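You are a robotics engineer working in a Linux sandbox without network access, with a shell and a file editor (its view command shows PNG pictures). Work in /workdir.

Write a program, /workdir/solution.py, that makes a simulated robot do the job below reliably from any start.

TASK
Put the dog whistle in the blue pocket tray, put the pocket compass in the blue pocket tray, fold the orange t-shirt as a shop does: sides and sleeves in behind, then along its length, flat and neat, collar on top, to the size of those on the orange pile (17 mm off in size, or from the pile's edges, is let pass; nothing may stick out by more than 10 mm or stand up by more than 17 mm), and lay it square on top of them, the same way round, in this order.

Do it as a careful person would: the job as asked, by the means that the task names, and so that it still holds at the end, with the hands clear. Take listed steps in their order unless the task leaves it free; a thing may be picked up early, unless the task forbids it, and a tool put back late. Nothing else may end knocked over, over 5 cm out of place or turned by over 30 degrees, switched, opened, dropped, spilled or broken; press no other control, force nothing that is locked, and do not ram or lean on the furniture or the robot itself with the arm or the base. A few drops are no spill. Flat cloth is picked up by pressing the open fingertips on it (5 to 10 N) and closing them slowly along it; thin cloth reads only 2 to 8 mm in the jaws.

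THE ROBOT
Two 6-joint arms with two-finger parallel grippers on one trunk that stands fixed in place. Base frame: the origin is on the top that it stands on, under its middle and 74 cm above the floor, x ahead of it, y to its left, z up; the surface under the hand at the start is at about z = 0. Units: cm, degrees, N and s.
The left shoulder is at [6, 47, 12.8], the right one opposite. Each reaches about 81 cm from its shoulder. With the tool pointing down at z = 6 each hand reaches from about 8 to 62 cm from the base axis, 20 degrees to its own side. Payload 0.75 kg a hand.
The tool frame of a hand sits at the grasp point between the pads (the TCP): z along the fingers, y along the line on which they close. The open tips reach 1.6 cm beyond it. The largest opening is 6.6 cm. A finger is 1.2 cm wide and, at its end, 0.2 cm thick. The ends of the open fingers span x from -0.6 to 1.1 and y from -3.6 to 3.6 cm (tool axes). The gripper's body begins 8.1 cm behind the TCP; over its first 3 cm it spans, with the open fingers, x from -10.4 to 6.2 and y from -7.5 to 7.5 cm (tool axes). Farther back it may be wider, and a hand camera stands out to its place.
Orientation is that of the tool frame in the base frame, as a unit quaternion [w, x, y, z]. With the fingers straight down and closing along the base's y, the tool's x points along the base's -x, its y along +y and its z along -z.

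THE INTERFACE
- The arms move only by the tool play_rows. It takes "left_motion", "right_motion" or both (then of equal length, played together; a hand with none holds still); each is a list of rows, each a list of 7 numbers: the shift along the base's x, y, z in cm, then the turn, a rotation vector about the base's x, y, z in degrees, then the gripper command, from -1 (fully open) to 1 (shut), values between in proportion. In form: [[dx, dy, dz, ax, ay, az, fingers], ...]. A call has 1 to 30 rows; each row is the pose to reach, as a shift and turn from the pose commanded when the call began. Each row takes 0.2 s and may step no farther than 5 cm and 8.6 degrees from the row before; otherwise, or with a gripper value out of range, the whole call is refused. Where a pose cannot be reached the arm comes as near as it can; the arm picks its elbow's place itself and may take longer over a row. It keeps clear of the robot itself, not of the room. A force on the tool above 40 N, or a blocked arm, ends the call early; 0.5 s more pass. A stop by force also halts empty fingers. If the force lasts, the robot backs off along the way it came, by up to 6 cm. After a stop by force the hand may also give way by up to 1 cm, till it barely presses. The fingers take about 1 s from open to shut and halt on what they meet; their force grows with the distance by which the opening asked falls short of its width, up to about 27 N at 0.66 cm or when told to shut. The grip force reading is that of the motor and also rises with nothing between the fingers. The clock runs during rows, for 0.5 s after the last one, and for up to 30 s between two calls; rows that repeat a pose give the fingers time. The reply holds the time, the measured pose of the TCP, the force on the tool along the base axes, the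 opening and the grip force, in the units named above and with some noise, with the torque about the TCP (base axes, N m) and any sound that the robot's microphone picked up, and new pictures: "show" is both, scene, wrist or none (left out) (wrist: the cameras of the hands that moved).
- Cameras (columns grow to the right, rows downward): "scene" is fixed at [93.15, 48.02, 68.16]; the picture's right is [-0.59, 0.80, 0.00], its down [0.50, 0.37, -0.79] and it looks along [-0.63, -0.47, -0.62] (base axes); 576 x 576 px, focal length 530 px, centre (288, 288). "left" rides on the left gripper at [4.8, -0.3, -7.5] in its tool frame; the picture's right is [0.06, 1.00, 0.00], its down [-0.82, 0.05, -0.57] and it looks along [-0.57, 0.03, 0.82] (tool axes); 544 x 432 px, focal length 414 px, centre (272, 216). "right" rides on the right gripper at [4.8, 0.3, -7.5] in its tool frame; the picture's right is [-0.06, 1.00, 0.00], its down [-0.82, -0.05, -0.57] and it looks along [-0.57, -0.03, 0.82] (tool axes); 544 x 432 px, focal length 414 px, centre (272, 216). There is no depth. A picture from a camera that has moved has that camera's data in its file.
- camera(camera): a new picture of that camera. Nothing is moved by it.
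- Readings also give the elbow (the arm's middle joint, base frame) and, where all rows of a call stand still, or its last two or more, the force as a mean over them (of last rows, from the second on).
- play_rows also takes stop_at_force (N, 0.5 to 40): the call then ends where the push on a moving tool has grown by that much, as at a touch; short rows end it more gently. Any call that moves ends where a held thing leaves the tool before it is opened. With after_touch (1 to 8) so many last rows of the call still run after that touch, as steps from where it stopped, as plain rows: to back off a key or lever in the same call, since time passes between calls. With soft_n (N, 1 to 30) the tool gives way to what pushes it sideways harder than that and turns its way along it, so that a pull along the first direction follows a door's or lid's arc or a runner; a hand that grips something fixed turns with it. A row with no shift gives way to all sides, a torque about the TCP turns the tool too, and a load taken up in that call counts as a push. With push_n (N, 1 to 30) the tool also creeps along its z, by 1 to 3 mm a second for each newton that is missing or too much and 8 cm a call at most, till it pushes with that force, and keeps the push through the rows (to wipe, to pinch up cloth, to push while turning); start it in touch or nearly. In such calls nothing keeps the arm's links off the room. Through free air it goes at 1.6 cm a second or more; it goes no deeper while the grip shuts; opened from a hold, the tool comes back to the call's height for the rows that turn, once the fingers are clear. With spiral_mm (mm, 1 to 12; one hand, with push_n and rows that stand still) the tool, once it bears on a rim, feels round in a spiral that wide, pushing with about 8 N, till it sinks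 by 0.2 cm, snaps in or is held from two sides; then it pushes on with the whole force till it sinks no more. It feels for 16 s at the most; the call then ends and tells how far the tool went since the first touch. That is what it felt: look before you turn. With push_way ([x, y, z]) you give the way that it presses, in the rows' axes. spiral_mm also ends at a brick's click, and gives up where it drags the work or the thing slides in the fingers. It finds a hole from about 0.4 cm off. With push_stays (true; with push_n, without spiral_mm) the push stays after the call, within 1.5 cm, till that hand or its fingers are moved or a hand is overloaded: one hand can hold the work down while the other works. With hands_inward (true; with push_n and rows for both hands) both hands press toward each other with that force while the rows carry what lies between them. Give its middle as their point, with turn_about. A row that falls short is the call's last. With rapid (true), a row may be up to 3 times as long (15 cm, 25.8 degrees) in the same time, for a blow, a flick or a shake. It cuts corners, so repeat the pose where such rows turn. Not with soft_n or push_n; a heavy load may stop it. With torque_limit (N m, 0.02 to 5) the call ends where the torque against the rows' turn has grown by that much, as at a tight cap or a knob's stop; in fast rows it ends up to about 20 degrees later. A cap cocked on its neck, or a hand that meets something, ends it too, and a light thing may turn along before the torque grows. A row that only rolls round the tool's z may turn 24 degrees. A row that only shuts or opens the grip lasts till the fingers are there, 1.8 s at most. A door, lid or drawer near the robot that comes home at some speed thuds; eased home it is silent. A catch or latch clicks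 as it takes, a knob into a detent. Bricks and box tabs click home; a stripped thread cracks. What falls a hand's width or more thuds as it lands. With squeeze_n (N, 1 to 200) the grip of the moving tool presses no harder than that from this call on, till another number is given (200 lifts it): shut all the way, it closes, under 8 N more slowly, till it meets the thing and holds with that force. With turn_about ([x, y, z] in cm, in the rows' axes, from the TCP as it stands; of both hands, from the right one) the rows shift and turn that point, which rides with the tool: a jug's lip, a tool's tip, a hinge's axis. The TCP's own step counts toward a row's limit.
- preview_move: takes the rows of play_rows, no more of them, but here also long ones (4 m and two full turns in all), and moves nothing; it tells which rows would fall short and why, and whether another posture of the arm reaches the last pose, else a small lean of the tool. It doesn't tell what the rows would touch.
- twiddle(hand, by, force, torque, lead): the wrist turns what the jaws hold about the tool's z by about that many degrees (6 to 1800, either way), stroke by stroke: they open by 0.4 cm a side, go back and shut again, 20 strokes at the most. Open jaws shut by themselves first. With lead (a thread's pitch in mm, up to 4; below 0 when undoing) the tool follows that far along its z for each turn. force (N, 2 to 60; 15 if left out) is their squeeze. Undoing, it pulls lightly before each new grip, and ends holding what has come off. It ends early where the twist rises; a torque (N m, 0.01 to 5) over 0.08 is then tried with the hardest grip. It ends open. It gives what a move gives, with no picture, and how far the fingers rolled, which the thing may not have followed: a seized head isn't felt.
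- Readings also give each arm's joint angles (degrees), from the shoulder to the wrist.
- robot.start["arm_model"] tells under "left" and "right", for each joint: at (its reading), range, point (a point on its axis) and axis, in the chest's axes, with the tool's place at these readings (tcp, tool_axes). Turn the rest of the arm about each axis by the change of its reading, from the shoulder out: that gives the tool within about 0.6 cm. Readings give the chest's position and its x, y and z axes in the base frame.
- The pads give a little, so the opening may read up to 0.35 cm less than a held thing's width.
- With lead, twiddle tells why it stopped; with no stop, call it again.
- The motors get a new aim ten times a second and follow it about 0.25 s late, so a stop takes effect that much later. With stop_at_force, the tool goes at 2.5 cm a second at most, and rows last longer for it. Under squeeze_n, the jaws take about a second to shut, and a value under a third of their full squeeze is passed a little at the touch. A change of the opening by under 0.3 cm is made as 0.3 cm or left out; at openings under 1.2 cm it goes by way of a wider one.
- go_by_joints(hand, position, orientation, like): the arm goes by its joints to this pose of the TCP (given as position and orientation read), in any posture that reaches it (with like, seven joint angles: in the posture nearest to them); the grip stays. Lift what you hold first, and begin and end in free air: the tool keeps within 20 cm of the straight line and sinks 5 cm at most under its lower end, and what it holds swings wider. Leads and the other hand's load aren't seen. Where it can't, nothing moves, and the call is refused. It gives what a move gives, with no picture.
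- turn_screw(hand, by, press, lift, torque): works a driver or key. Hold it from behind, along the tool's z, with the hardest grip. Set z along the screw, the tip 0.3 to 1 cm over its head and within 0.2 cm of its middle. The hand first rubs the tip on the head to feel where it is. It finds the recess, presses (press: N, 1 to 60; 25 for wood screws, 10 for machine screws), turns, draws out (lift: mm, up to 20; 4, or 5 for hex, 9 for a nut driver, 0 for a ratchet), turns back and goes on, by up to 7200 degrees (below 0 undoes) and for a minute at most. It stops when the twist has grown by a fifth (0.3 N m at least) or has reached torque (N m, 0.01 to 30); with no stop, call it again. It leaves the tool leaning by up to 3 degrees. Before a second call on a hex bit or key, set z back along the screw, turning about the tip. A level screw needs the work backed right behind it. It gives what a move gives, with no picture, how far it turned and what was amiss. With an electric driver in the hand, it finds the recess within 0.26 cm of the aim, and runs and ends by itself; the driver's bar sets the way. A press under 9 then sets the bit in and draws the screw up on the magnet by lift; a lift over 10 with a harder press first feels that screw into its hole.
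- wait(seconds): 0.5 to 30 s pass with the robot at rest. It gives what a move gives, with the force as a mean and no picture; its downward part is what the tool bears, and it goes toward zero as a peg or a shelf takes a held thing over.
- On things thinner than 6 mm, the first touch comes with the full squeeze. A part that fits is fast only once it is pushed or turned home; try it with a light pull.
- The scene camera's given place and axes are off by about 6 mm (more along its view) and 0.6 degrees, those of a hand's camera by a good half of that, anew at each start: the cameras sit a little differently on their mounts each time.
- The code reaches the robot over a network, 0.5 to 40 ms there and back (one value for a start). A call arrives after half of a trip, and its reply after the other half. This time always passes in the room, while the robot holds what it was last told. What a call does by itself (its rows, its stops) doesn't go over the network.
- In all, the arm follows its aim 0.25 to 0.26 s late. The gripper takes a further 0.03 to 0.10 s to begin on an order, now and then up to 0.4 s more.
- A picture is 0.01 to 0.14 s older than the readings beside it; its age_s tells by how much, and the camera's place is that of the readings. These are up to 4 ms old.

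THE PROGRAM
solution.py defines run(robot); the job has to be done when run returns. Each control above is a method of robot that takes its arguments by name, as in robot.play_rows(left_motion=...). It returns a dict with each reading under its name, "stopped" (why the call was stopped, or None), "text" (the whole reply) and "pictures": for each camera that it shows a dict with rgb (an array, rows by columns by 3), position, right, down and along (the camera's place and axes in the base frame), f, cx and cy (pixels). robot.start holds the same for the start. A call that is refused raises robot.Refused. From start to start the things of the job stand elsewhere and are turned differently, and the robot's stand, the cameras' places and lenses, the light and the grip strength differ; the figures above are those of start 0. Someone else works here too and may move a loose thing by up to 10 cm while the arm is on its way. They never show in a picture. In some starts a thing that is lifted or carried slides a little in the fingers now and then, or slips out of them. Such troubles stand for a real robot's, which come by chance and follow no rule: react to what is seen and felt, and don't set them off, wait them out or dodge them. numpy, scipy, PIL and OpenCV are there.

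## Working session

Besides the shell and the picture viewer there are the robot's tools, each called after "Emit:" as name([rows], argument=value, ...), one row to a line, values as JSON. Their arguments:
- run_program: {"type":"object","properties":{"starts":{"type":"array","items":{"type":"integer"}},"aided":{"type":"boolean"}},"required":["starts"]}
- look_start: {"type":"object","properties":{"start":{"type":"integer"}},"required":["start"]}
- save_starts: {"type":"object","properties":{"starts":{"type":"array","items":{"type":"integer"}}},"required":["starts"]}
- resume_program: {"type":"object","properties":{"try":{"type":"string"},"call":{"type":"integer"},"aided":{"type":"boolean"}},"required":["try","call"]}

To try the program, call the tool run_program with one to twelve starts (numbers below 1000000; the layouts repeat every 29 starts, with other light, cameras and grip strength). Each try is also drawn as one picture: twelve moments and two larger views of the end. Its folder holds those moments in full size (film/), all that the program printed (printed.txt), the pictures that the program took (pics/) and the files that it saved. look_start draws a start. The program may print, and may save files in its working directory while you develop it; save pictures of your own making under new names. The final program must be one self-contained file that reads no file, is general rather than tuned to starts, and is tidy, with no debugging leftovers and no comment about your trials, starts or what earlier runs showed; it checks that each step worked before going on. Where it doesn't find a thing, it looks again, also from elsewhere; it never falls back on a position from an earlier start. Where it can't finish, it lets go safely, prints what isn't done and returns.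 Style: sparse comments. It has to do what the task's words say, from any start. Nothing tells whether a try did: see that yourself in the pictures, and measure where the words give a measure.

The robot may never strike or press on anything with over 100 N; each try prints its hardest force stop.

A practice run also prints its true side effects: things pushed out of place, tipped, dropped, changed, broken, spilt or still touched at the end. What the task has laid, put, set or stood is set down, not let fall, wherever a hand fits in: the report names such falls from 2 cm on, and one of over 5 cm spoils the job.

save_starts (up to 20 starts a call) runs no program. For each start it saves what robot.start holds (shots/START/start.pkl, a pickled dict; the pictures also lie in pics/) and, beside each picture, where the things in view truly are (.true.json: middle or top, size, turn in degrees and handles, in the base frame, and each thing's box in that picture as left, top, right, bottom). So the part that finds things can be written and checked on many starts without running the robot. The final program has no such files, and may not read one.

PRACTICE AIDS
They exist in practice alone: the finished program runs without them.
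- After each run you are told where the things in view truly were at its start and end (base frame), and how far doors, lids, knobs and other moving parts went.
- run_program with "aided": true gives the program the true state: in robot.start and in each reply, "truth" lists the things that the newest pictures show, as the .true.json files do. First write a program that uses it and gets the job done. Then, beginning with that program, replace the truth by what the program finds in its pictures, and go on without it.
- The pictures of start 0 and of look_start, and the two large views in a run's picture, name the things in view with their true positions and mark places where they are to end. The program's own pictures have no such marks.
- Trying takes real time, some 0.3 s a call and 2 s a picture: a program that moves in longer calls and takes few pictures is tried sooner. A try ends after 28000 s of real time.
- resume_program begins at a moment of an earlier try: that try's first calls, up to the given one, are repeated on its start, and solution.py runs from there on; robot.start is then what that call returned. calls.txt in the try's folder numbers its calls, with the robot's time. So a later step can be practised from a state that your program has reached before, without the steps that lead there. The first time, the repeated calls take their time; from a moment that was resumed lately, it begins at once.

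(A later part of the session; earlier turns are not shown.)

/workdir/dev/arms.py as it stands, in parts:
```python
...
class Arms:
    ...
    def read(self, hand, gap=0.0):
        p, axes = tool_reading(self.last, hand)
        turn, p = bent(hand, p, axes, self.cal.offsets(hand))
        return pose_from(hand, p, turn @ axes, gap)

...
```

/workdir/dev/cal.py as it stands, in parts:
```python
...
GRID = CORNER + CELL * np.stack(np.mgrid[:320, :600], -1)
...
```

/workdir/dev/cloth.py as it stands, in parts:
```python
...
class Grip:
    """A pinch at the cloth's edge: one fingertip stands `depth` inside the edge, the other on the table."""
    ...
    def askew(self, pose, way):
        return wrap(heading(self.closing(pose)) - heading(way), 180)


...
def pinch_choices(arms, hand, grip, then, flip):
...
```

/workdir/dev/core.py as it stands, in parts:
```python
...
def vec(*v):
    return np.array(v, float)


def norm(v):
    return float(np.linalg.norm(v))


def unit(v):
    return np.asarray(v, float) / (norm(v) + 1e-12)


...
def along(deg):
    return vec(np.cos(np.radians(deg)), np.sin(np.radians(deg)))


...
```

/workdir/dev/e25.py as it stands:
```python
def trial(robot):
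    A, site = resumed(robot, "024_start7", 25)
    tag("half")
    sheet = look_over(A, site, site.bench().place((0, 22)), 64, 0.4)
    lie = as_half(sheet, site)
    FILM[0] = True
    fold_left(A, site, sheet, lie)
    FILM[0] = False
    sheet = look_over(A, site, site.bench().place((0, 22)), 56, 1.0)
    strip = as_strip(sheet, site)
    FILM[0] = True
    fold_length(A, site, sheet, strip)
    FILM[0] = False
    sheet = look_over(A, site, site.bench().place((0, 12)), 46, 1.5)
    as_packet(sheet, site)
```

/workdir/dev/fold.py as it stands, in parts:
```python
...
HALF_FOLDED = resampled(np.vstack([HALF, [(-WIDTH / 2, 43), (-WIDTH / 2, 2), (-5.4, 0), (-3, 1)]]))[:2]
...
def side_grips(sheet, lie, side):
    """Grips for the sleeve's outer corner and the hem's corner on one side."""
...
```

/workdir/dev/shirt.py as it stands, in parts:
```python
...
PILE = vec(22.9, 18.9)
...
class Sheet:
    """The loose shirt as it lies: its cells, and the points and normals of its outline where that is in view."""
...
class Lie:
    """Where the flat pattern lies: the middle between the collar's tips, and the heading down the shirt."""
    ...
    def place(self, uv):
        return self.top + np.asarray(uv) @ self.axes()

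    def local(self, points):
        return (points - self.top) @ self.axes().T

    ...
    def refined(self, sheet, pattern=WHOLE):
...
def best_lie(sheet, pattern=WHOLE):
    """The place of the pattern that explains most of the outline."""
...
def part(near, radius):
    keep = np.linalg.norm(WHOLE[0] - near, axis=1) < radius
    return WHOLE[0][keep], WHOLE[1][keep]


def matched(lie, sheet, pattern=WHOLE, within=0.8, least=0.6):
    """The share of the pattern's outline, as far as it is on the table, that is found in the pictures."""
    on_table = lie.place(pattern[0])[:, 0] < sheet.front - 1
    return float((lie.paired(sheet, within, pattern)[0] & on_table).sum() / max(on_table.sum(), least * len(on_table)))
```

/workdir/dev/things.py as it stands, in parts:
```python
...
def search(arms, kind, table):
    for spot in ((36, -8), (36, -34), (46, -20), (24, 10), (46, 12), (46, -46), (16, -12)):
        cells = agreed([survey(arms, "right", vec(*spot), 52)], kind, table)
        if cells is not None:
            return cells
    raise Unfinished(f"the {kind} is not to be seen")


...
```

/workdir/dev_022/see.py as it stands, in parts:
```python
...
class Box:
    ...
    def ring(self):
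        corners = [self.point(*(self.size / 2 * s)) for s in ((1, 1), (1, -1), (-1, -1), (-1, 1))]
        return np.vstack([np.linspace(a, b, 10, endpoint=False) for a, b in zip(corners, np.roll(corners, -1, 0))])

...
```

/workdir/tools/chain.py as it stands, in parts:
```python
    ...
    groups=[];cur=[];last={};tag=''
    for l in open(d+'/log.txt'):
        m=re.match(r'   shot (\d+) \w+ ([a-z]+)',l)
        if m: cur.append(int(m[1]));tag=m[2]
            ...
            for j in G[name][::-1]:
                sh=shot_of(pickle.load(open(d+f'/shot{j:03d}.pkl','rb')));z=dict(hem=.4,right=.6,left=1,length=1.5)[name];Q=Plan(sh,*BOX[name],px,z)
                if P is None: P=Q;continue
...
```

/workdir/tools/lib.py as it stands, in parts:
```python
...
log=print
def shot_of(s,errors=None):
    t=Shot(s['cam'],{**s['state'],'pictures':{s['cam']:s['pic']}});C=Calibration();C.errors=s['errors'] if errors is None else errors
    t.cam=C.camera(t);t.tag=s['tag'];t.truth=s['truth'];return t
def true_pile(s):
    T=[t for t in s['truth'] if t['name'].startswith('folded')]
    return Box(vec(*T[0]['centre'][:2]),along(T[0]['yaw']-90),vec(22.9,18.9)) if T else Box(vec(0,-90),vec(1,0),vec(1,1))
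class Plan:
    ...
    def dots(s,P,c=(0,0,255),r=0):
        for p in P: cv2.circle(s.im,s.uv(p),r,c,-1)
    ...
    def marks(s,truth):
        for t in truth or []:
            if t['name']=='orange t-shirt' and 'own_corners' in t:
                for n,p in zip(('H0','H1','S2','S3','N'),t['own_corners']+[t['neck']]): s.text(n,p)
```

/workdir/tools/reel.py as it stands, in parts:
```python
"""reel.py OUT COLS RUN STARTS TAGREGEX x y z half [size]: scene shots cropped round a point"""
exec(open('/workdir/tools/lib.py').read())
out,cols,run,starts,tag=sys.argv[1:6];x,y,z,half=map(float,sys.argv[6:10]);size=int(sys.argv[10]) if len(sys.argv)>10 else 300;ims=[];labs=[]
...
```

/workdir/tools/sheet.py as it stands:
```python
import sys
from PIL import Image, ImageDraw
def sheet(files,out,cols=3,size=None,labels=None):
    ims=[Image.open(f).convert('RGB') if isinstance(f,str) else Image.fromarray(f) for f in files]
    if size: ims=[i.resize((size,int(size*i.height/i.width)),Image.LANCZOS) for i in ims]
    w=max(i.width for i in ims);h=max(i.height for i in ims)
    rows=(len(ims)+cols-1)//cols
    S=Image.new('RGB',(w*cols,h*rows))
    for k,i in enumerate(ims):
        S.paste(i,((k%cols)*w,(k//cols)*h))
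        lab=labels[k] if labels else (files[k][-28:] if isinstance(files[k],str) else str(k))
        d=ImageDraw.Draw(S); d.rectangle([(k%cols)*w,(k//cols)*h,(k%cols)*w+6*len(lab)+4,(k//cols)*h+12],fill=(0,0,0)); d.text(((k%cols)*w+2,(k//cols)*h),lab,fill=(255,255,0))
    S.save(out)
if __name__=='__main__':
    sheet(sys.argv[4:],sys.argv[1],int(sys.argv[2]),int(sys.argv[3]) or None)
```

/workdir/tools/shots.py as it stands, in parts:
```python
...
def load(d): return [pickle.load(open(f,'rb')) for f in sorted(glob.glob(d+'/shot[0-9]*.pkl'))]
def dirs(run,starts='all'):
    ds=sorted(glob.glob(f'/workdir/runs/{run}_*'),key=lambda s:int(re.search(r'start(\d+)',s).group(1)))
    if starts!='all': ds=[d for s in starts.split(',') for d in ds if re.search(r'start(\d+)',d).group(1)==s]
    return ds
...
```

View /workdir/view/a.png

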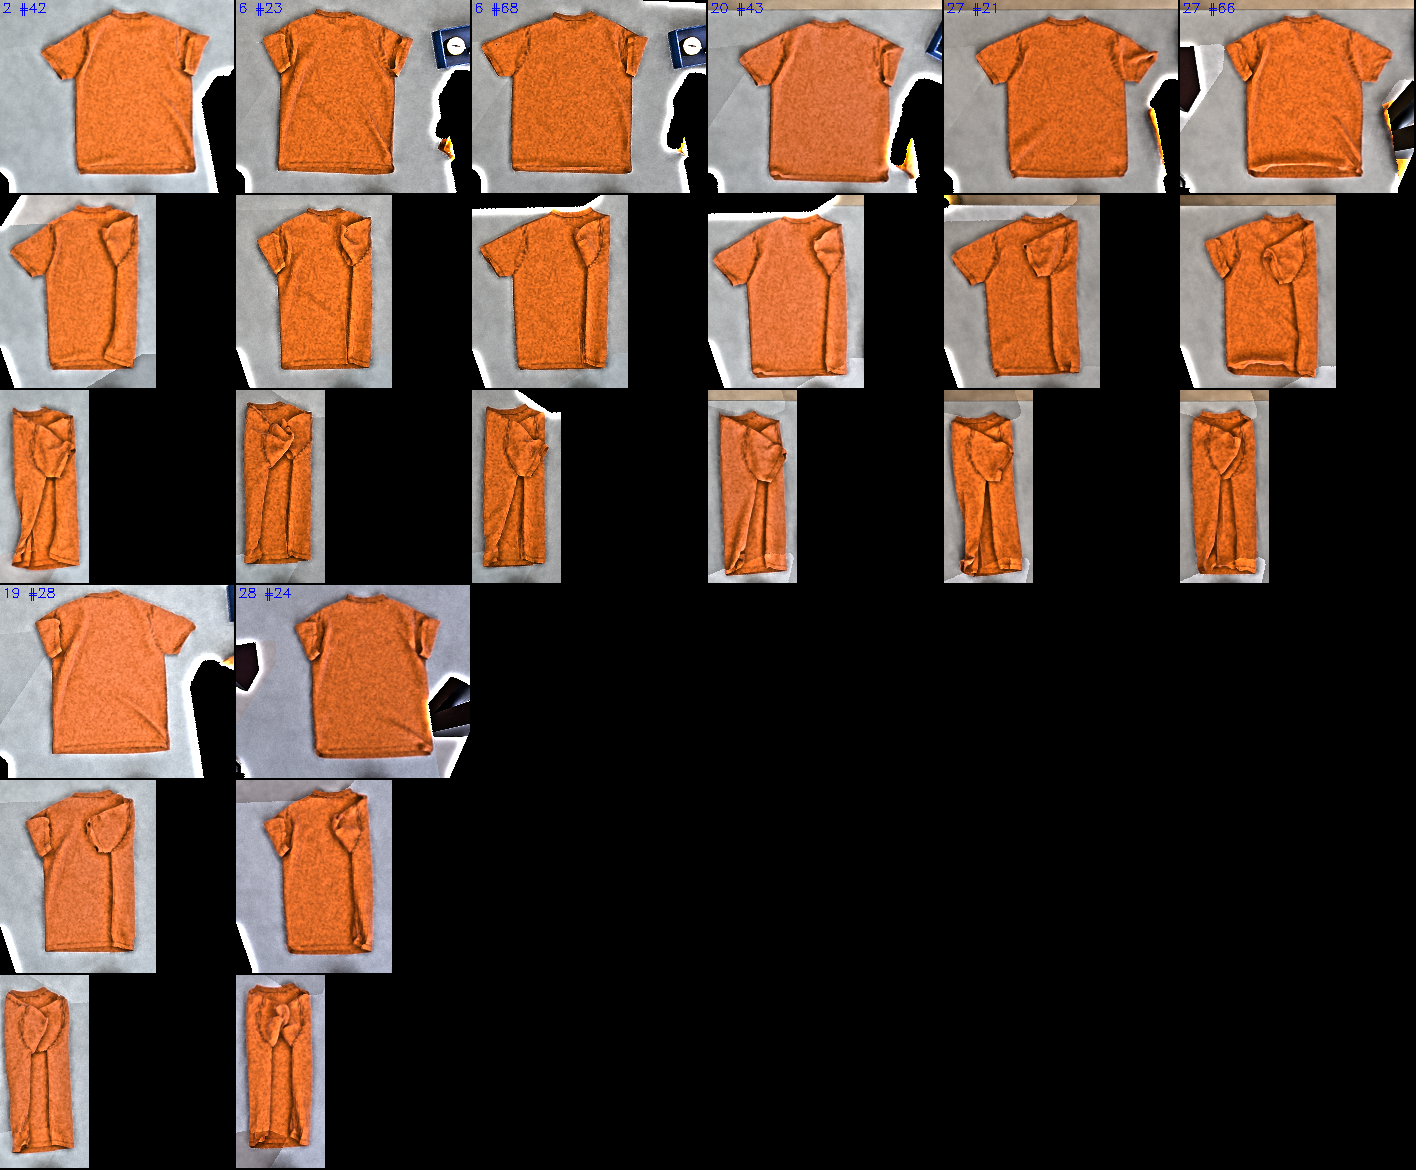

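```bash
cd /workdir; cat > tools/edges.py <<'EOF'
"""edges.py RUN STARTS: right edge after the right fold and both edges after the left fold, at v = 4, 12, 22, 32, 40, in the frame of the half"""
exec(open('/workdir/tools/lib.py').read())
for r in sys.argv[1].split('+'):
  for d in dirs(r,sys.argv[2]):
    cur=[];tag='';lie=None;prev=None;gaps=''
    for l in open(d+'/log.txt'):
        m=re.match(r'   shot (\d+) \w+ ([a-z]+)',l)
        if ' push ' in l: gaps='/'.join(re.findall(r'w=(\S+)',l))
        if m: cur.append(int(m[1]));tag=m[2]
        elif l.startswith('* t='):
            if 'FAILED' in l: failed=True
            elif re.search(' (fold_|lay_by)',l): failed=False
            if ' look_over' in l and cur and tag in('hem','right','left') and not failed:
                S=[pickle.load(open(d+f'/shot{j:03d}.pkl','rb')) for j in cur];sh=Sheet([shot_of(s) for s in S],true_pile(S[0]),62,1.0 if tag=='left' else .4)
                def ed(k):
                    u,v=lie.local(GRID[sh.cells]).T
                    return vec(*[np.percentile(np.append(u[np.abs(v-a)<1],0),k) for a in (4,12,22,32,40)])
                if tag=='hem': prev=(sh,best_lie(sh))
                elif tag=='right':
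                    lie=best_lie(sh,HALF_FOLDED);g=side_grips(*prev,-1)
                    print(d.split('runs/')[1].replace('_start','/'),cur[0],'R y%.0f'%prev[1].top[1],'cuff',prev[1].local(g['right'].edge),gaps,ed(.3),end=' ');prev=(sh,lie);print()
                else:
                    g=side_grips(*prev,1);print('         L      cuff',lie.local(g['left'].edge),gaps,ed(99.7),'r',ed(.3))
            cur=[]
EOF
OMP_NUM_THREADS=1 python tools/edges.py 024 all
```

```text
024/2 44 R y1 cuff [-19.5   6.6] 0.23/0.29 [-8.2 -8.5 -8.3 -8.3 -8.1] 
         L      cuff [25.4 12. ] 0.29/0.29 [7.8 7.8 7.3 5.7 6.9] r [-8.2 -9.  -9.3 -9.7 -9.8]
024/4 28 R y3 cuff [-24.6  11.3] 0.29/0.25 [-7.4 -8.  -8.3 -8.2 -8.4] 
         L      cuff [20.3  7.8] 0.4/0.29 [9.3 9.  8.2 7.2 5.9] r [-6.9 -8.  -8.5 -8.8 -9.1]
024/4 59 R y2 cuff [-20.    7.6] 0.25/0.36 [-8.1 -8.6 -8.5 -8.1 -8.1] 
         L      cuff [19.7  7.7] 0.36/0.25 [7.6 7.9 8.  8.  8.2] r [-10.1 -10.1  -9.5  -8.6  -8.1]
024/6 25 R y9 cuff [-19.3   7. ] 0.25/0.32 [-8.2 -8.6 -8.8 -8.6 -8.5] 
         L      cuff [22.2  9.8] 0.25/0.25 [8.3 8.7 8.5 8.2 8.1] r [-9.2 -9.3 -9.2 -9.4 -9.5]
024/6 70 R y10 cuff [-19.3   6.6] 0.25/0.32 [-8.9 -8.8 -8.6 -8.5 -8.4] 
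         L      cuff [25.8 10.9] 0.25/0.29 [7.6 7.7 7.9 7.7 7.4] r [-8.2 -9.1 -8.6 -8.8 -9.2]
024/7 23 R y5 cuff [-19.8   7.5] 0.23/0.39 [-8.6 -8.7 -8.5 -8.6 -8.5] 
         L      cuff [19.7  7.3] 0.34/0.21 [6.7 7.1 6.5 5.6 4.8] r [ -9.9  -9.9  -9.5 -10.4 -10.5]
024/12 23 R y11 cuff [-19.6   7.4] 0.23/0.3 [-8.5 -8.8 -8.9 -8.7 -8.5] 
024/12 41 R y12 cuff [-19.7   7.1] 0.23/0.3 [-8.4 -8.6 -8.6 -8.5 -8.4] 
024/12 59 R y13 cuff [-24.8  12.3] 0.27/0.23 [-8.3 -8.5 -8.5 -8.7 -8.9] 
024/12 78 R y13 cuff [-20.6   8.1] 0.23/0.34 [-8.3 -8.6 -8.3 -8.6 -8.1] 
         L      cuff [22.2  8.3] 0.34/0.27 [9.4 8.8 7.3 5.6 5.2] r [ -6.7  -8.1  -9.1 -10.9 -11.6]
024/13 25 R y3 cuff [-18.4   7.1] 0.34/0.36 [-6.7 -7.8 -8.2 -8.4 -8.2] 
         L      cuff [19.9  6.4] 0.25/0.24 [7.9 8.9 9.  8.6 9.1] r [-7.2 -8.6 -8.5 -8.4 -8. ]
024/13 55 R y5 cuff [-18.5   6.8] 0.28/0.3 [-7.5 -8.5 -8.7 -8.9 -8.8] 
         L      cuff [19.7  5.7] 0.33/0.34 [6.6 7.  7.1 6.9 6.9] r [ -8.5 -10.   -9.7 -10.1 -10.3]
024/14 25 R y7 cuff [-20.    6.9] 0.26/0.17 [-11.   -9.7  -9.4  -8.8  -8.6] 
024/14 34 R y5 cuff [-17.9   6.7] 0.26/0.33 [-8.5 -8.7 -8.7 -8.4 -8.3] 
024/14 52 R y8 cuff [-24.8  11.4] 0.26/0.23 [-8.6 -8.  -8.3 -8.6 -9.1] 
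024/14 70 R y6 cuff [-18.5   7.9] 0.23/0.33 [-8.1 -8.6 -8.7 -8.2 -8.1] 
         L      cuff [22.9  8.8] 0.33/0.33 [9.2 9.  8.3 7.3 6.7] r [ -6.6  -7.6  -8.3  -9.  -10.1]
024/19 30 R y9 cuff [-23.5   9.7] 0.22/0.25 [-8.2 -8.4 -8.3 -8.4 -8.3] 
         L      cuff [20.3  8.1] 0.37/0.31 [9.  9.1 9.  7.8 7.4] r [-7.6 -7.9 -8.  -8.4 -8.8]
024/20 27 R y5 cuff [-23.4   9.5] 0.21/0.26 [-8.1 -8.3 -8.4 -8.7 -8.9] 
024/20 45 R y4 cuff [-18.5   6.9] 0.21/0.31 [-8.3 -8.9 -9.2 -9.  -8.9] 
         L      cuff [26.2 10.8] 0.29/0.31 [7.4 7.6 7.5 7.2 6.9] r [ -8.3 -10.2  -9.5  -9.5  -9.4]
024/23 38 R y14 cuff [-19.9   8.1] 0.22/0.38 [-8.7 -8.9 -8.9 -8.6 -8.5] 
024/23 56 R y14 cuff [-25.1  12.3] 0.22/0.29 [-8.6 -8.5 -8.7 -8.7 -9.3] 
024/23 77 R y15 cuff [-19.9   7.9] 0.22/0.38 [-8.5 -8.8 -8.7 -8.5 -8.4] 
         L      cuff [22.6  8.9] 0.32/0.24 [7.5 7.7 8.  7.5 7.9] r [-8.5 -8.5 -8.5 -8.5 -8.7]
024/27 23 R y4 cuff [-23.7   9.8] 0.26/0.21 [-8.9 -8.4 -7.9 -8.4 -8.5] 
         L      cuff [25.1 10.9] 0.29/0.27 [8.1 8.1 7.3 5.3 6.4] r [-7.9 -8.2 -8.2 -9.2 -9.8]
024/27 49 R y4 cuff [-21.3   8. ] 0.23/0.26 [-8.8 -9.1 -8.4 -8.7 -8.5] 
024/27 68 R y6 cuff [-24.9  11.7] 0.33/0.23 [-7.7 -8.5 -8.7 -8.7 -8.4] 
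         L      cuff [21.5  7.6] 0.36/0.35 [8.  8.  8.  7.5 6.8] r [-8.1 -8.7 -9.  -9.2 -9.1]
024/28 26 R y3 cuff [-19.4   8. ] 0.28/0.36 [-7.8 -8.2 -8.2 -8.2 -7.8] 
         L      cuff [19.8  7.9] 0.32/0.28 [7.4 8.  8.  8.  8.4] r [-9.6 -9.5 -9.3 -8.5 -7.9]
```

```bash
cd /workdir; cat > /tmp/z.py <<'EOF'
exec(open('/workdir/tools/lib.py').read())
ims=[];labs=[]
for k,js in ((2,(44,45,46)),(20,(45,46)),(28,(26,27)),(27,(23,24))):
    S=[pickle.load(open(f'/workdir/runs/024_start{k}/shot{j:03d}.pkl','rb')) for j in js]
    sh=[shot_of(s) for s in S];sheet=Sheet(sh,true_pile(S[0]),62);lie=best_lie(sheet,HALF_FOLDED)
    for s,t in list(zip(S,sh))[:2]:
        P=Plan(t,(28,60),(-10,30),8,.4);P.dots(lie.place(HALF_FOLDED[0]));P.marks(s['truth']);ims.append(P.im);labs.append(f"{k} {s['cam']} {s['tag']}")
contact(ims,'/workdir/view/a.png',4,None,labs)
EOF
OMP_NUM_THREADS=1 python /tmp/z.py
```

```text
(no output)
```

View /workdir/view/a.png

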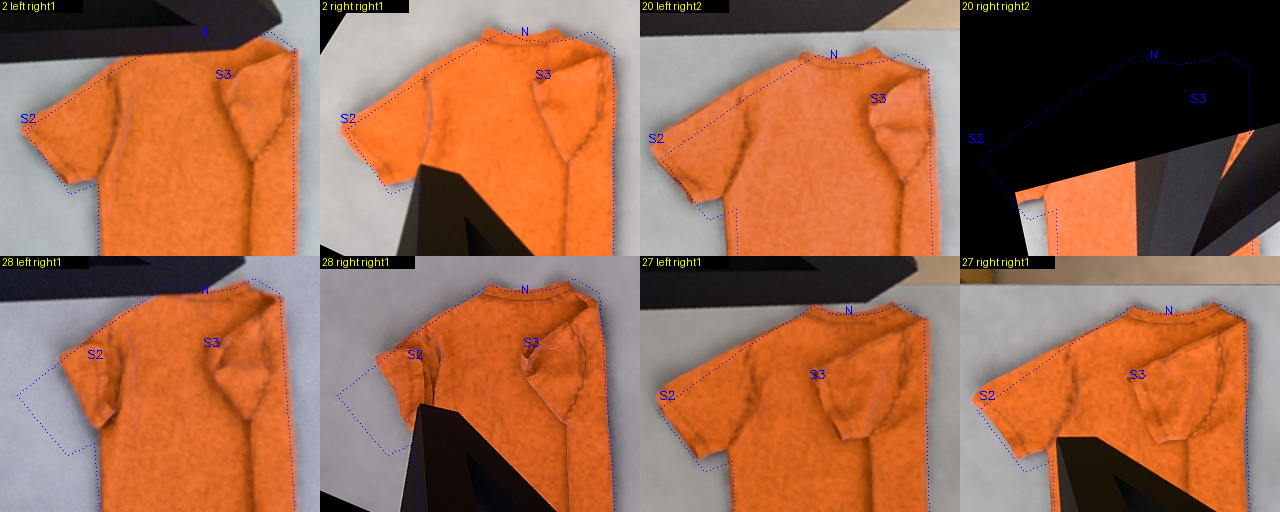

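```bash
cd /workdir; cat > /tmp/r.py <<'EOF'
exec(open('/workdir/tools/lib.py').read())
class A: obstacles={}
for x in (9,10,11,12,13,14):
    row=[]
    for y in (13,14,15,16,17,18,19):
        g=Grip(vec(x,y),unit(vec(1,-1)));c=sorted(pinch_choices(A,'right',g,0,vec(0,-1)),key=lambda f:f[0])
        row.append('%4.1f a%3.0f l%2.0f'%(c[0][0],g.askew(c[0][1],vec(0,-1)),norm(c[0][1].lean)) if c else '     -       ')
    print(x,' | '.join(row))
L=pickle.load(open('/workdir/tools/layouts.pkl','rb'))
print(L[0])
for k in sorted(L):
    p=L[k][0]
    if p is None: continue
    b=p if hasattr(p,'ring') else Box(vec(*p[:2]),along(p[2]-90),PILE)
    r=b.ring();print(k,b.centre,r[r[:,1].argmax()],end='; ')
EOF
OMP_NUM_THREADS=1 python /tmp/r.py
```

```text
9  1.9 a 45 l 6 |  5.9 a 55 l 6 |      -        |      -        |      -        |      -        |      -       
10  1.9 a 45 l 6 |  2.7 a 45 l12 |  3.3 a 45 l12 |      -        |      -        |      -        |      -       
11  1.1 a 25 l12 |  2.0 a 45 l12 |  3.4 a 45 l12 |  4.2 a 55 l18 |  4.8 a 55 l18 |      -        |      -       
12  1.3 a 25 l12 |  2.0 a 45 l12 |  2.3 a 45 l18 |  2.3 a 45 l18 |  4.1 a 55 l18 |  5.2 a 55 l24 |  5.9 a 55 l24
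13  1.4 a 25 l18 |  1.4 a 25 l18 |  1.8 a 35 l18 |  2.3 a 45 l18 |  3.5 a 45 l24 |  4.0 a 45 l24 |  4.3 a 55 l24
14  1.4 a 25 l18 |  1.6 a 25 l18 |  1.7 a 35 l18 |  2.3 a 45 l18 |  2.7 a 45 l24 |  3.3 a 45 l24 |  4.2 a 55 l24
({'centre': array([ 24.2, -27.4]), 'axis': array([ 1. , -0.2]), 'size': array([22.9, 18.9])}, {'centre': array([ 51.2, -25.1]), 'axis': array([0.3, 0.9]), 'size': array([15., 10.])})Traceback (most recent call last):
  File "/tmp/r.py", line 14, in <module>
    b=p if hasattr(p,'ring') else Box(vec(*p[:2]),along(p[2]-90),PILE)
                                           ~^^^^
KeyError: slice(None, 2, None)
```

```bash
cd /workdir; cat > /tmp/r2.py <<'EOF'
exec(open('/workdir/tools/lib.py').read())
L=pickle.load(open('/workdir/tools/layouts.pkl','rb'))
for k in sorted(L):
    p=L[k][0]
    if p is None: continue
    b=Box(**p);r=b.ring();print(k,b.centre,r[r[:,1].argmax()],end='; ')
EOF
OMP_NUM_THREADS=1 python /tmp/r2.py
```

```text
0 [ 24.2 -27.4] [ 15.2 -15.6]; 1 [ 32.8 -49.3] [ 43.4 -38.9]; 2 [ 29.3 -32.2] [ 20.9 -20. ]; 3 [ 31.7 -48. ] [ 41.1 -36.5]; 4 [ 30.5 -39.7] [ 23.9 -26.4]; 5 [ 24.8 -27.7] [ 16.2 -15.6]; 6 [ 23.9 -28.1] [ 16.4 -15.3]; 7 [ 31.5 -28.2] [ 26.3 -14.3]; 8 [ 30.8 -31.4] [ 22.4 -19.2]; 9 [ 23.  -27.2] [ 15.  -14.7]; 10 [ 24.  -28.4] [ 14.6 -16.9]; 11 [ 27.7 -24.9] [ 36.9 -13.3]; 12 [ 15.2 -27.9] [  8.6 -14.6]; 13 [  6.3 -24. ] [ -4.3 -13.6]; 14 [ 16.5 -22.5] [  8.3 -10.1]; 15 [ 30.6 -31.2] [ 39.8 -19.6]; 16 [ 22.  -25.6] [ 11.2 -15.4]; 18 [ 30.7 -37.2] [ 39.9 -25.6]; 19 [ 29.5 -28. ] [ 34.7 -14.1]; 20 [ 21. -23.] [ 12.2 -11.1]; 21 [ 31.1 -27. ] [ 42. -17.]; 22 [ 30.1 -26.9] [ 39.1 -15.1]; 23 [ 11.2 -21.4] [19.2 -8.9]; 24 [ 31.5 -52.4] [ 20.6 -42.4]; 25 [ 29.8 -26.2] [ 38.8 -14.4]; 26 [ 28.7 -23.6] [ 17.8 -13.6]; 27 [ 22.5 -27.1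] [ 29.6 -14. ]; 28 [ 31.2 -45. ] [ 20.1 -35.2]; 
```

```bash
cd /workdir; cat > tools/marks.py <<'EOF'
"""marks.py RUN STARTS: true hem corners, cuffs, neck (ahead, aside) in the frames of strip, packet and pile"""
exec(open('/workdir/tools/lib.py').read())
np.set_printoptions(precision=1,suppress=True,linewidth=200,formatter={'float':lambda v:'%5.1f'%v})
def show(name,b,t,more=''):
    P=b.local(np.array([p[:2] for p in t['own_corners']+[t['neck']]]));H=P[:2][np.argsort(-P[:2,1])];S=P[2:4]
    C=b.local(np.array([p[:2] for p in t['corners']]))
    print(f'   {name:6}','H',*H,'S',*S[np.argsort(-S[:,1])],'N',P[4],*(['ext',C.min(0),C.max(0)] if name in('piled','back') else []),more)
for r in sys.argv[1].split('+'):
  for d in dirs(r,sys.argv[2]):
    print(d.split('runs/')[1]);j=0;tag='';seen=set();pile=None
    def truth(j): return pickle.load(open(d+f'/shot{j:03d}.pkl','rb'))['truth'] or []
    for l in open(d+'/log.txt'):
        m=re.match(r'   shot (\d+) \w+ ([a-z]+)',l)
        if m: j,tag=int(m[1]),m[2]
        m=re.search(r'as_(strip|packet) .*-> Box\(\[\s*(\S+)\s+(\S+?)\s*\] (\S+) (.*)\)',l)
        T=[t for t in truth(j) if t['name']=='orange t-shirt'] if m or 'stereo' in l else []
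        if m and T and m[1] in sys.argv[3]: show(m[1],Box(vec(float(m[2]),float(m[3])),-along(float(m[4])),PILE),T[0],m[5])
        if 'stereo' in l and T and tag in sys.argv[3]:
            Q=[t for i in (j,j-1) for t in truth(i) if t['name'].startswith('folded') and t['centre'][2]>2]
            if Q: show(tag,Box(vec(*Q[0]['centre'][:2]),along(Q[0]['yaw']-90),PILE),T[0],'top %.1f'%(T[0]['top_z']-4.2))
EOF
OMP_NUM_THREADS=1 python tools/marks.py 024 all strip,packet,piled
```

```text
024_start2
   strip  H [-19.4   7.1] [-18.4  -0.2] S [ 16.5   0.8] [ 10.9  -7.2] N [ 21.7   2.8] [43.7 18. ]
   packet H [  9.5   6.1] [  8.6  -2.8] S [  5.3   1.3] [ -0.3  -6.9] N [ 10.5   3.1] [21.  18.9]
   piled  H [ -3.4   9.6] [ -4.3  -3.0] S [ -5.4   2.0] [ -0.0  -4.6] N [-10.6   5.3] ext [-10.1  -7.7] [ 10.9  10.7] top 3.8
024_start4
   strip  H [-19.2   2.6] [-20.9  -3.6] S [ 11.2   3.9] [ 14.6  -1.2] N [ 21.3   0.0] [44.1 17.1]
   packet H [  7.8   2.6] [  8.6  -2.6] S [  0.2   4.2] [  3.4  -1.1] N [ 10.0  -0.3] [22.1 17.6]
   piled  H [ -4.3   6.9] [ -4.4 -10.2] S [ -5.1   0.5] [ -7.6  -7.3] N [-11.9   2.6] ext [ -9.0 -12.5] [ 10.7  10.5] top 4.1
   strip  H [-19.8   4.5] [-19.5  -1.8] S [ 15.5   0.3] [ 15.2  -0.5] N [ 21.6   1.0] [44.1 18. ]
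   packet H [  8.7   4.6] [  8.3  -1.8] S [  4.4   0.1] [  4.2  -0.5] N [ 10.4   0.4] [21.7 18. ]
   piled  H [ -4.4   6.5] [ -6.6  -8.1] S [ -5.7  -0.5] [ -6.4  -2.0] N [-11.7   1.0] ext [-10.4  -9.9] [ 11.0   9.3] top 3.8
024_start6
   strip  H [-21.1   4.0] [-20.5  -4.2] S [ 15.8  -0.7] [ 13.4  -2.6] N [ 21.0   3.3] [43.7 18. ]
   packet H [  9.9   4.3] [  7.8  -4.5] S [  4.5  -0.9] [  2.1  -2.6] N [  9.6   2.9] [21.8 18.5]
   piled  H [ -4.1   6.7] [ -4.4  -9.5] S [ -1.0  -0.8] [ -8.7  -5.0] N [ -9.9   9.0] ext [-11.1  -9.0] [ 12.6  11.6] top 3.9
   strip  H [-21.3   3.8] [-20.3  -3.3] S [ 15.5   1.1] [ 10.1  -7.8] N [ 20.4   2.1] [43.8 16.7]
   packet H [ 10.7   5.3] [  8.1  -3.9] S [  4.3   1.1] [ -1.2  -7.7] N [  9.2   1.7] [21.7 18.7]
   packet H [ 10.7   5.6] [  8.3  -4.2] S [  4.4   0.7] [ -1.0  -8.2] N [  9.4   1.6] [21.5 18.9]
   piled  H [ -4.9   8.3] [ -4.3  -3.5] S [ -5.1   1.3] [  0.3  -7.1] N [ -9.8   2.9] ext [-10.1  -7.9] [ 10.9   8.4] top 4.1
024_start7
   strip  H [-19.2   4.9] [-20.5  -2.8] S [ 14.6   2.4] [ 14.3  -4.1] N [ 20.7   1.6] [43.4 17.3]
   packet H [  6.6   3.6] [  9.0  -2.8] S [  3.9   2.2] [  3.3  -4.0] N [ 10.0   1.2] [21.8 17.3]
   piled  H [ -2.8   3.7] [ -5.4  -4.3] S [ -4.0   2.3] [ -3.1  -3.5] N [-10.5   0.1] ext [-10.6  -9.5] [ 11.6   8.0] top 4.2
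024_start12
   strip  H [-17.8  10.3] [-22.0  -0.5] S [ 12.2   1.8] [ 12.5  -3.4] N [ 19.9   1.8] [44.3 18. ]
024_start13
   strip  H [-19.2   2.3] [-19.3  -2.3] S [ 12.4  -1.4] [ 14.9  -3.4] N [ 16.0  -0.6] [44.3 17.5]
   packet H [  6.9   4.2] [  7.0  -3.2] S [  2.8  -1.1] [  4.0  -3.5] N [  2.3  -1.0] [21.6 18.5]
   piled  H [ -5.0   7.1] [ -5.2  -7.8] S [ -4.7  -0.4] [ -6.9  -5.2] N [-12.5  -1.1] ext [-11.3  -9.3] [  9.9   7.9] top 3.9
   strip  H [-19.1   1.5] [-20.3  -4.2] S [ 14.4   2.0] [ 14.6  -2.5] N [ 16.7   1.4] [44.3 17.3]
   packet H [  6.7   4.2] [  5.1  -3.2] S [  3.0   2.2] [  3.5  -2.1] N [  2.0   1.5] [21.6 17.8]
   piled  H [ -6.7   4.8] [ -6.1  -8.1] S [ -5.0   1.7] [ -3.3  -4.0] N [-10.7   0.7] ext [-11.4  -9.1] [  9.6   8.2] top 4.1
024_start14
   strip  H [-20.4   3.7] [-19.7  -3.4] S [ 15.7   1.1] [ 13.8  -4.9] N [ 21.7   2.7] [43.7 17.3]
   packet H [ 10.2   5.2] [  7.4  -1.6] S [  4.7   1.5] [  2.9  -4.4] N [ 10.4   3.2] [21.1 18. ]
   piled  H [ -5.7   6.0] [ -6.1  -8.3] S [ -5.8  -0.2] [ -2.0  -5.1] N [-11.1   2.3] ext [-11.7  -8.6] [ 10.3   7.9] top 4.2
024_start19
   strip  H [-20.2   3.2] [-20.2  -3.7] S [ 14.0   3.4] [ 14.2  -0.8] N [ 21.4   1.9] [44.  17.3]
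   packet H [  9.8   4.4] [  9.7  -3.6] S [  2.2   4.0] [  2.3  -0.2] N [  9.8   2.4] [20.8 18.5]
   piled  H [ -5.8   5.9] [ -6.1  -9.3] S [ -3.9   2.8] [ -2.8  -1.1] N [-10.2   2.6] ext [-10.6  -9.1] [ 11.4   8.4] top 3.8
024_start20
   strip  H [-19.0   4.2] [-20.7  -2.6] S [ 15.8  -1.3] [ 10.9  -7.6] N [ 21.2   3.9] [43.5 17.8]
   packet H [  9.5   5.3] [  9.3  -3.8] S [  4.7  -0.8] [  0.2  -7.3] N [ 10.0   4.2] [21.  17.8]
   piled  H [ -7.0   5.6] [ -3.5  -6.9] S [ -5.1  -2.7] [ -0.4  -6.8] N [-11.2   2.4] ext [-12.2  -8.3] [ 12.2   9.6] top 3.8
024_start23
   strip  H [-22.1   3.1] [-21.1  -1.6] S [ 13.9   2.4] [ 13.2  -4.6] N [ 20.2   3.9] [44.3 17. ]
   packet H [ 10.5   4.8] [  8.9  -1.3] S [  2.1   2.7] [  1.4  -4.5] N [  8.4   3.8] [21.6 17. ]
   piled  H [ -6.5   5.0] [ -6.6  -4.2] S [ -4.0   1.7] [ -1.8  -5.1] N [-10.3   2.2] ext [-11.0  -8.5] [ 10.9   7.8] top 4.0
024_start27
   strip  H [-17.2   6.8] [-20.5  -3.0] S [ 13.0   4.8] [ 11.6  -6.7] N [ 21.2   1.3] [43.7 16.4]
   packet H [  9.2   8.6] [  9.9  -3.2] S [  2.0   5.3] [ -0.0  -6.4] N [  9.9   1.1] [20.8 19.2]
   piled  H [ -6.0   9.0] [ -6.8  -6.7] S [ -4.3   4.4] [ -1.1  -5.0] N [-10.3   2.4] ext [-10.4  -8.5] [ 10.3   8.9] top 4.0
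   strip  H [-18.4   3.6] [-20.6  -3.4] S [ 11.8   3.6] [ 14.3  -3.1] N [ 21.7   0.5] [44.1 17. ]
   packet H [  9.4   3.6] [  9.2  -2.8] S [  0.7   4.1] [  3.0  -2.4] N [ 10.4   0.7] [21.2 18. ]
   piled  H [ -3.8   7.1] [ -8.3  -9.7] S [ -6.2  -0.6] [ -2.8  -2.0] N [-11.2   3.0] ext [ -9.5 -10.7] [ 11.0  10.5] top 4.1
024_start28
   strip  H [-19.6   4.0] [-19.0  -2.6] S [ 15.1   0.0] [ 14.9  -1.6] N [ 21.8   0.5] [44.2 17.5]
   packet H [  9.4   3.5] [  8.4  -2.0] S [  3.6   0.6] [  3.8  -1.1] N [ 10.3   0.8] [21.2 17.8]
   piled  H [ -3.9   6.0] [ -3.6  -5.4] S [ -2.7   0.5] [ -5.5  -1.3] N [-10.3   2.1] ext [-10.9  -8.6] [ 10.6   8.4] top 4.6
```

```bash
cd /workdir; cat > /tmp/n.py <<'EOF'
exec(open('/workdir/tools/lib.py').read())
np.set_printoptions(precision=1,suppress=True,linewidth=200,formatter={'float':lambda v:'%5.1f'%v})
for d in dirs(sys.argv[1],'all'):
    j=0;sp=None
    def truth(j):
        for i in (j,j-1,j-2):
            T=[t for t in pickle.load(open(d+f'/shot{i:03d}.pkl','rb'))['truth'] or [] if t['name']=='orange t-shirt']
            if T: return np.array([p[:2] for p in T[0]['own_corners']+[T[0]['neck']]])
    for l in open(d+'/log.txt'):
        m=re.match(r'   shot (\d+) \w+ ([a-z]+)',l)
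        if m: j=int(m[1])
        m=re.search(r'as_(spread|half) .*-> Lie\(\[\s*(\S+)\s+(\S+?)\s*\] (\S+)\)',l)
        if m:
            lie=Lie(vec(float(m[2]),float(m[3])),float(m[4]));P=lie.local(truth(j))
            if m[1]=='spread': sp=(lie,P)
            elif sp: print(d.split('start')[1],'y%4.1f'%sp[0].top[1],'spread N',sp[1][4],'H',sp[1][:2,0],'| half N',P[4],'H',*P[:2],'S',P[2],P[3]);sp=None
EOF
OMP_NUM_THREADS=1 python /tmp/n.py 024
```

```text
2 y 1.3 spread N [  1.7   0.0] H [-15.4  14.3] | half N [  2.4   0.0] H [  0.6  40.5] [ 14.0  42.8] S [ 24.9  10.8] [  0.5   5.3]
4 y 3.2 spread N [ -0.6   1.0] H [-13.9  15.7] | half N [  0.5   0.7] H [ -4.1  42.8] [ 15.2  42.3] S [ 16.7   7.9] [  5.8  10.4]
4 y 1.9 spread N [  0.5   0.5] H [-15.9  14.6] | half N [  1.1  -0.0] H [ -1.1  41.4] [ 14.9  42.4] S [ 16.0   7.1] [  1.0   6.3]
6 y 9.5 spread N [  2.0   0.7] H [-15.5  15.0] | half N [  3.9   1.6] H [ -3.0  43.0] [ 15.0  44.7] S [ 17.8   8.8] [  0.2   6.4]
6 y 9.8 spread N [  0.5   1.3] H [-16.5  14.3] | half N [  1.4   1.1] H [ -2.7  41.8] [ 14.5  43.7] S [ 25.5  10.7] [  0.4   5.6]
7 y 4.5 spread N [ -0.1   0.8] H [-16.1  14.9] | half N [  1.5   0.9] H [ -2.0  41.9] [ 14.3  43.2] S [ 14.4   7.9] [  3.0   7.0]
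12 y11.3 spread N [  0.6   1.3] H [-15.9  15.1] | half N [  1.8   1.3] H [ -1.8  42.1] [ 15.0  44.2] S [ 24.1  13.1] [ -1.2   6.2]
12 y12.2 spread N [  0.6   1.2] H [-16.3  14.7] | half N [  1.9   1.3] H [ -2.8  43.1] [ 14.9  44.5] S [ 15.8   9.8] [  1.8   7.0]
12 y13.0 spread N [ -0.9   1.4] H [-15.6  15.1] | half N [  0.8   1.5] H [ -2.8  42.9] [ 15.0  43.2] S [ 17.1   7.2] [  4.6  11.4]
12 y12.3 spread N [  0.7   1.0] H [-16.1  14.7] | half N [  1.8   0.8] H [ -1.5  42.7] [ 14.8  43.3] S [ 19.4   7.3] [  1.8   8.4]
13 y 2.8 spread N [ -1.0   5.3] H [-14.8  15.2] | half N [  0.3   4.4] H [ -2.5  40.1] [ 15.0  41.0] S [ 16.1   8.6] [ -2.4   5.7]
13 y 6.1 spread N [ -0.2   5.8] H [-15.6  15.3] | half N [  1.1   5.6] H [ -3.4  41.4] [ 15.5  40.8] S [ 15.5   6.9] [  2.7   6.6]
14 y 4.6 spread N [  1.1  -0.4] H [-14.9  14.5] | half N [  2.0   0.2] H [ -2.0  40.1] [ 14.4  42.3] S [ 19.3   7.8] [ -0.2   5.7]
14 y 7.9 spread N [ -1.3   0.3] H [-14.5  15.4] | half N [  0.4   0.6] H [ -6.0  42.0] [ 14.4  41.2] S [ 19.3   6.4] [  6.3  10.2]
14 y 5.9 spread N [  1.5  -0.4] H [-14.7  14.4] | half N [  2.9   0.6] H [ -4.6  41.2] [ 14.1  41.9] S [ 21.0   7.9] [  1.7   6.3]
19 y 9.2 spread N [  1.3   0.2] H [-15.5  15.5] | half N [  1.9   0.6] H [ -2.4  41.7] [ 15.8  43.2] S [ 15.1   7.7] [  3.3   7.7]
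20 y 8.1 spread N [ -1.3   0.8] H [-14.5  16.1] | half N [  0.4   0.6] H [ -3.8  42.2] [ 16.1  42.5] S [ 23.8   9.8] [  6.3  10.1]
20 y 3.9 spread N [  2.0   0.5] H [-15.4  14.6] | half N [  3.1   0.0] H [ -3.3  42.0] [ 15.5  42.1] S [ 25.9  10.1] [ -1.9   5.5]
23 y12.5 spread N [  1.1   0.5] H [-16.1  14.8] | half N [  2.2   0.3] H [ -1.9  40.6] [ 15.0  42.9] S [ 25.9  10.7] [  0.4   7.0]
23 y13.7 spread N [ -0.2   1.2] H [-14.7  15.6] | half N [  0.8   0.7] H [ -3.7  43.2] [ 16.2  43.0] S [ 18.7   7.0] [  5.5  11.2]
23 y13.5 spread N [  2.5   1.0] H [-15.8  14.8] | half N [  3.6   0.8] H [ -1.0  42.0] [ 15.1  43.8] S [ 20.7   8.0] [  3.0   7.5]
27 y 4.1 spread N [  1.0   0.8] H [-14.6  14.7] | half N [  0.6   0.7] H [ -2.7  42.1] [ 13.8  42.5] S [ 24.0  10.9] [  5.1   8.5]
27 y 4.3 spread N [  0.7   0.6] H [-15.9  14.7] | half N [  1.5   0.2] H [ -4.2  40.4] [ 14.8  42.8] S [ 24.8   9.6] [  2.1   7.1]
27 y 6.4 spread N [ -0.9   0.4] H [-14.1  14.6] | half N [  1.0   0.1] H [ -3.4  41.9] [ 14.7  40.9] S [ 18.9   6.7] [  5.4  10.1]
28 y 3.3 spread N [  0.0   0.2] H [-14.8  14.7] | half N [  1.1   0.1] H [ -2.1  41.1] [ 14.5  42.0] S [ 15.6   7.5] [  1.2   6.7]
```

```bash
cd /workdir; cat > /tmp/n2.py <<'EOF'
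exec(open('/workdir/tools/lib.py').read())
np.set_printoptions(precision=1,suppress=True,linewidth=200,formatter={'float':lambda v:'%5.1f'%v})
out=[]
for d in dirs('024','all'):
    cur=[];last=[]
    for l in open(d+'/log.txt'):
        m=re.match(r'   shot (\d+) \w+ ([a-z]+)',l)
        if m: cur.append(int(m[1]))
        elif l.startswith('* t='):
            if ' look_over' in l: last=cur
            cur=[]
        m=re.search(r'as_(spread|half) .*-> Lie\(\[\s*(\S+)\s+(\S+?)\s*\] (\S+)\)',l)
        if m:
            S=[pickle.load(open(d+f'/shot{j:03d}.pkl','rb')) for j in last];k=int(d.split('start')[1])
            T=[t for s in S for t in s['truth'] or [] if t['name']=='orange t-shirt'][-1]
            P=[true_pile(s) for s in S];P=[p for p in P if p.centre[1]>-80]+P
            sh=Sheet([shot_of(s) for s in S],P[0],{12:54,13:48,14:57,20:56,23:51,27:56}.get(k,61.5))
            out.append((k,m[1],vars(sh),(vec(float(m[2]),float(m[3])),float(m[4])),np.array([p[:2] for p in T['own_corners']+[T['neck']]])))
pickle.dump(out,open('/tmp/lies.pkl','wb'))
EOF
OMP_NUM_THREADS=1 python /tmp/n2.py; cat > /tmp/n3.py <<'EOF'
exec(open('/workdir/tools/lib.py').read())
np.set_printoptions(precision=1,suppress=True,linewidth=200,formatter={'float':lambda v:'%5.1f'%v})
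seen=set()
for kind in('spread','half'):
  E=[]
  for k,kd,v,l,P in pickle.load(open('/tmp/lies.pkl','rb')):
    if kd!=kind or (k,round(P[4,0]),round(P[4,1])) in seen: continue
    seen.add((k,round(P[4,0]),round(P[4,1])))
    sh=Sheet.__new__(Sheet);vars(sh).update(v);lie=Lie(*l);row=[lie.local(P[4])[0]];ms=[]
    for near,r in ((vec(0,0),9),(vec(0,0),13),(vec(3,0),11)):
        pat=part(near,r)
        c=max((Lie(lie.place((u,0)),lie.turn).refined(sh,pat) for u in (-2,0,2)),key=lambda c:matched(c,sh,pat,.5));row.append(lie.local(P[4])[0]-lie.local(c.top)[0]);ms.append(matched(c,sh,pat,.5))
    print(kind,k,vec(*row),'m',*['%.2f'%m for m in ms]);E.append(row) if k not in(13,23) else 0
  print(np.mean(E,0),np.std(E,0))
EOF
OMP_NUM_THREADS=1 python /tmp/n3.py
```

```text
spread 2 [  1.7   0.6   0.7   0.9] m 0.87 0.89 0.80
spread 4 [ -0.6  -0.4  -0.3  -0.2] m 0.95 0.96 0.91
spread 6 [  2.0   0.5   1.2   0.7] m 0.87 0.89 0.87
spread 6 [  0.5   0.1  -0.0   0.0] m 0.97 0.95 0.93
spread 7 [ -0.1  -0.3  -0.4  -0.3] m 1.00 1.00 1.00
spread 12 [  0.6   0.1  -0.0   1.0] m 0.51 0.85 0.69
spread 12 [  0.6   0.6   0.7   0.6] m 0.30 0.61 0.51
spread 12 [ -0.9  -0.2  -0.2  -0.1] m 1.00 1.00 1.00
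spread 13 [ -1.0   1.0   1.0   1.0] m 0.00 0.00 0.00
spread 13 [ -0.2   1.8   1.8   1.8] m 0.00 0.00 0.00
spread 14 [  1.6   0.6   0.6   1.1] m 1.00 0.95 0.85
spread 14 [  1.1   0.6   0.5   0.7] m 0.82 0.89 0.83
spread 14 [ -1.3   0.2   0.2   0.3] m 0.95 0.93 0.93
spread 14 [  1.5   0.3   0.3   1.5] m 0.62 0.75 0.80
spread 19 [  1.3  -0.8  -0.8   2.5] m 0.67 0.76 0.70
spread 20 [ -1.3   0.1   0.1   0.2] m 0.95 0.95 0.89
spread 20 [  2.0   0.8   0.6   0.9] m 0.92 0.95 0.89
spread 23 [  1.1   3.0   3.0  -0.8] m 0.00 0.09 0.04
spread 23 [  2.5   3.9   4.0   4.5] m 0.00 0.09 0.00
spread 27 [  1.0   0.3   0.3   0.3] m 1.00 1.00 1.00
spread 27 [ -0.9  -0.1  -0.1  -0.0] m 0.84 0.91 0.86
spread 28 [  0.0  -0.1  -0.1  -0.1] m 0.95 0.96 0.98
[  0.5   0.2   0.2   0.5] [  1.1   0.4   0.5   0.7]
half 2 [  2.4   0.4   0.2   0.7] m 0.77 0.78 0.78
half 4 [  1.1  -0.1  -0.0   0.3] m 0.79 0.80 0.83
half 6 [  3.9   1.3   1.2   1.4] m 0.82 0.82 0.83
half 6 [  1.4   0.0   0.0   0.0] m 1.00 0.93 1.00
half 7 [  1.5   0.1  -0.0   0.1] m 1.00 0.93 1.00
half 12 [  1.8   0.8   1.2   0.7] m 0.37 0.42 0.47
half 12 [  1.9   0.5   0.5   0.8] m 0.33 0.46 0.47
half 12 [  0.8  -0.2  -0.1  -0.1] m 1.00 0.91 1.00
half 13 [  1.1   3.1   3.1   3.1] m 0.00 0.00 0.00
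half 14 [  2.0   0.3   0.3   0.4] m 0.97 0.89 0.96
half 14 [  0.4   0.1   0.1   0.2] m 1.00 0.89 0.98
half 14 [  2.9   0.6   0.5   0.7] m 0.90 0.87 0.80
half 19 [  1.9  -0.3  -0.5  -0.1] m 0.85 0.87 0.87
half 20 [  0.4  -0.1  -0.0  -0.0] m 1.00 0.87 1.00
half 23 [  2.2   4.2   0.9   0.3] m 0.00 0.15 0.25
half 23 [  0.8   2.8  -1.3  -1.3] m 0.00 0.03 0.07
half 23 [  3.6   5.6   5.6   1.4] m 0.00 0.00 0.04
half 27 [  0.6   0.3   0.2   0.3] m 1.00 0.89 1.00
half 27 [  1.5   0.5   0.3   0.7] m 0.90 0.87 0.83
half 27 [  1.0   0.1   0.1   0.5] m 0.72 0.67 0.78
half 28 [  1.1   0.1   0.2   0.1] m 0.90 0.84 0.91
[  1.6   0.3   0.2   0.4] [  0.9   0.4   0.4   0.4]
```

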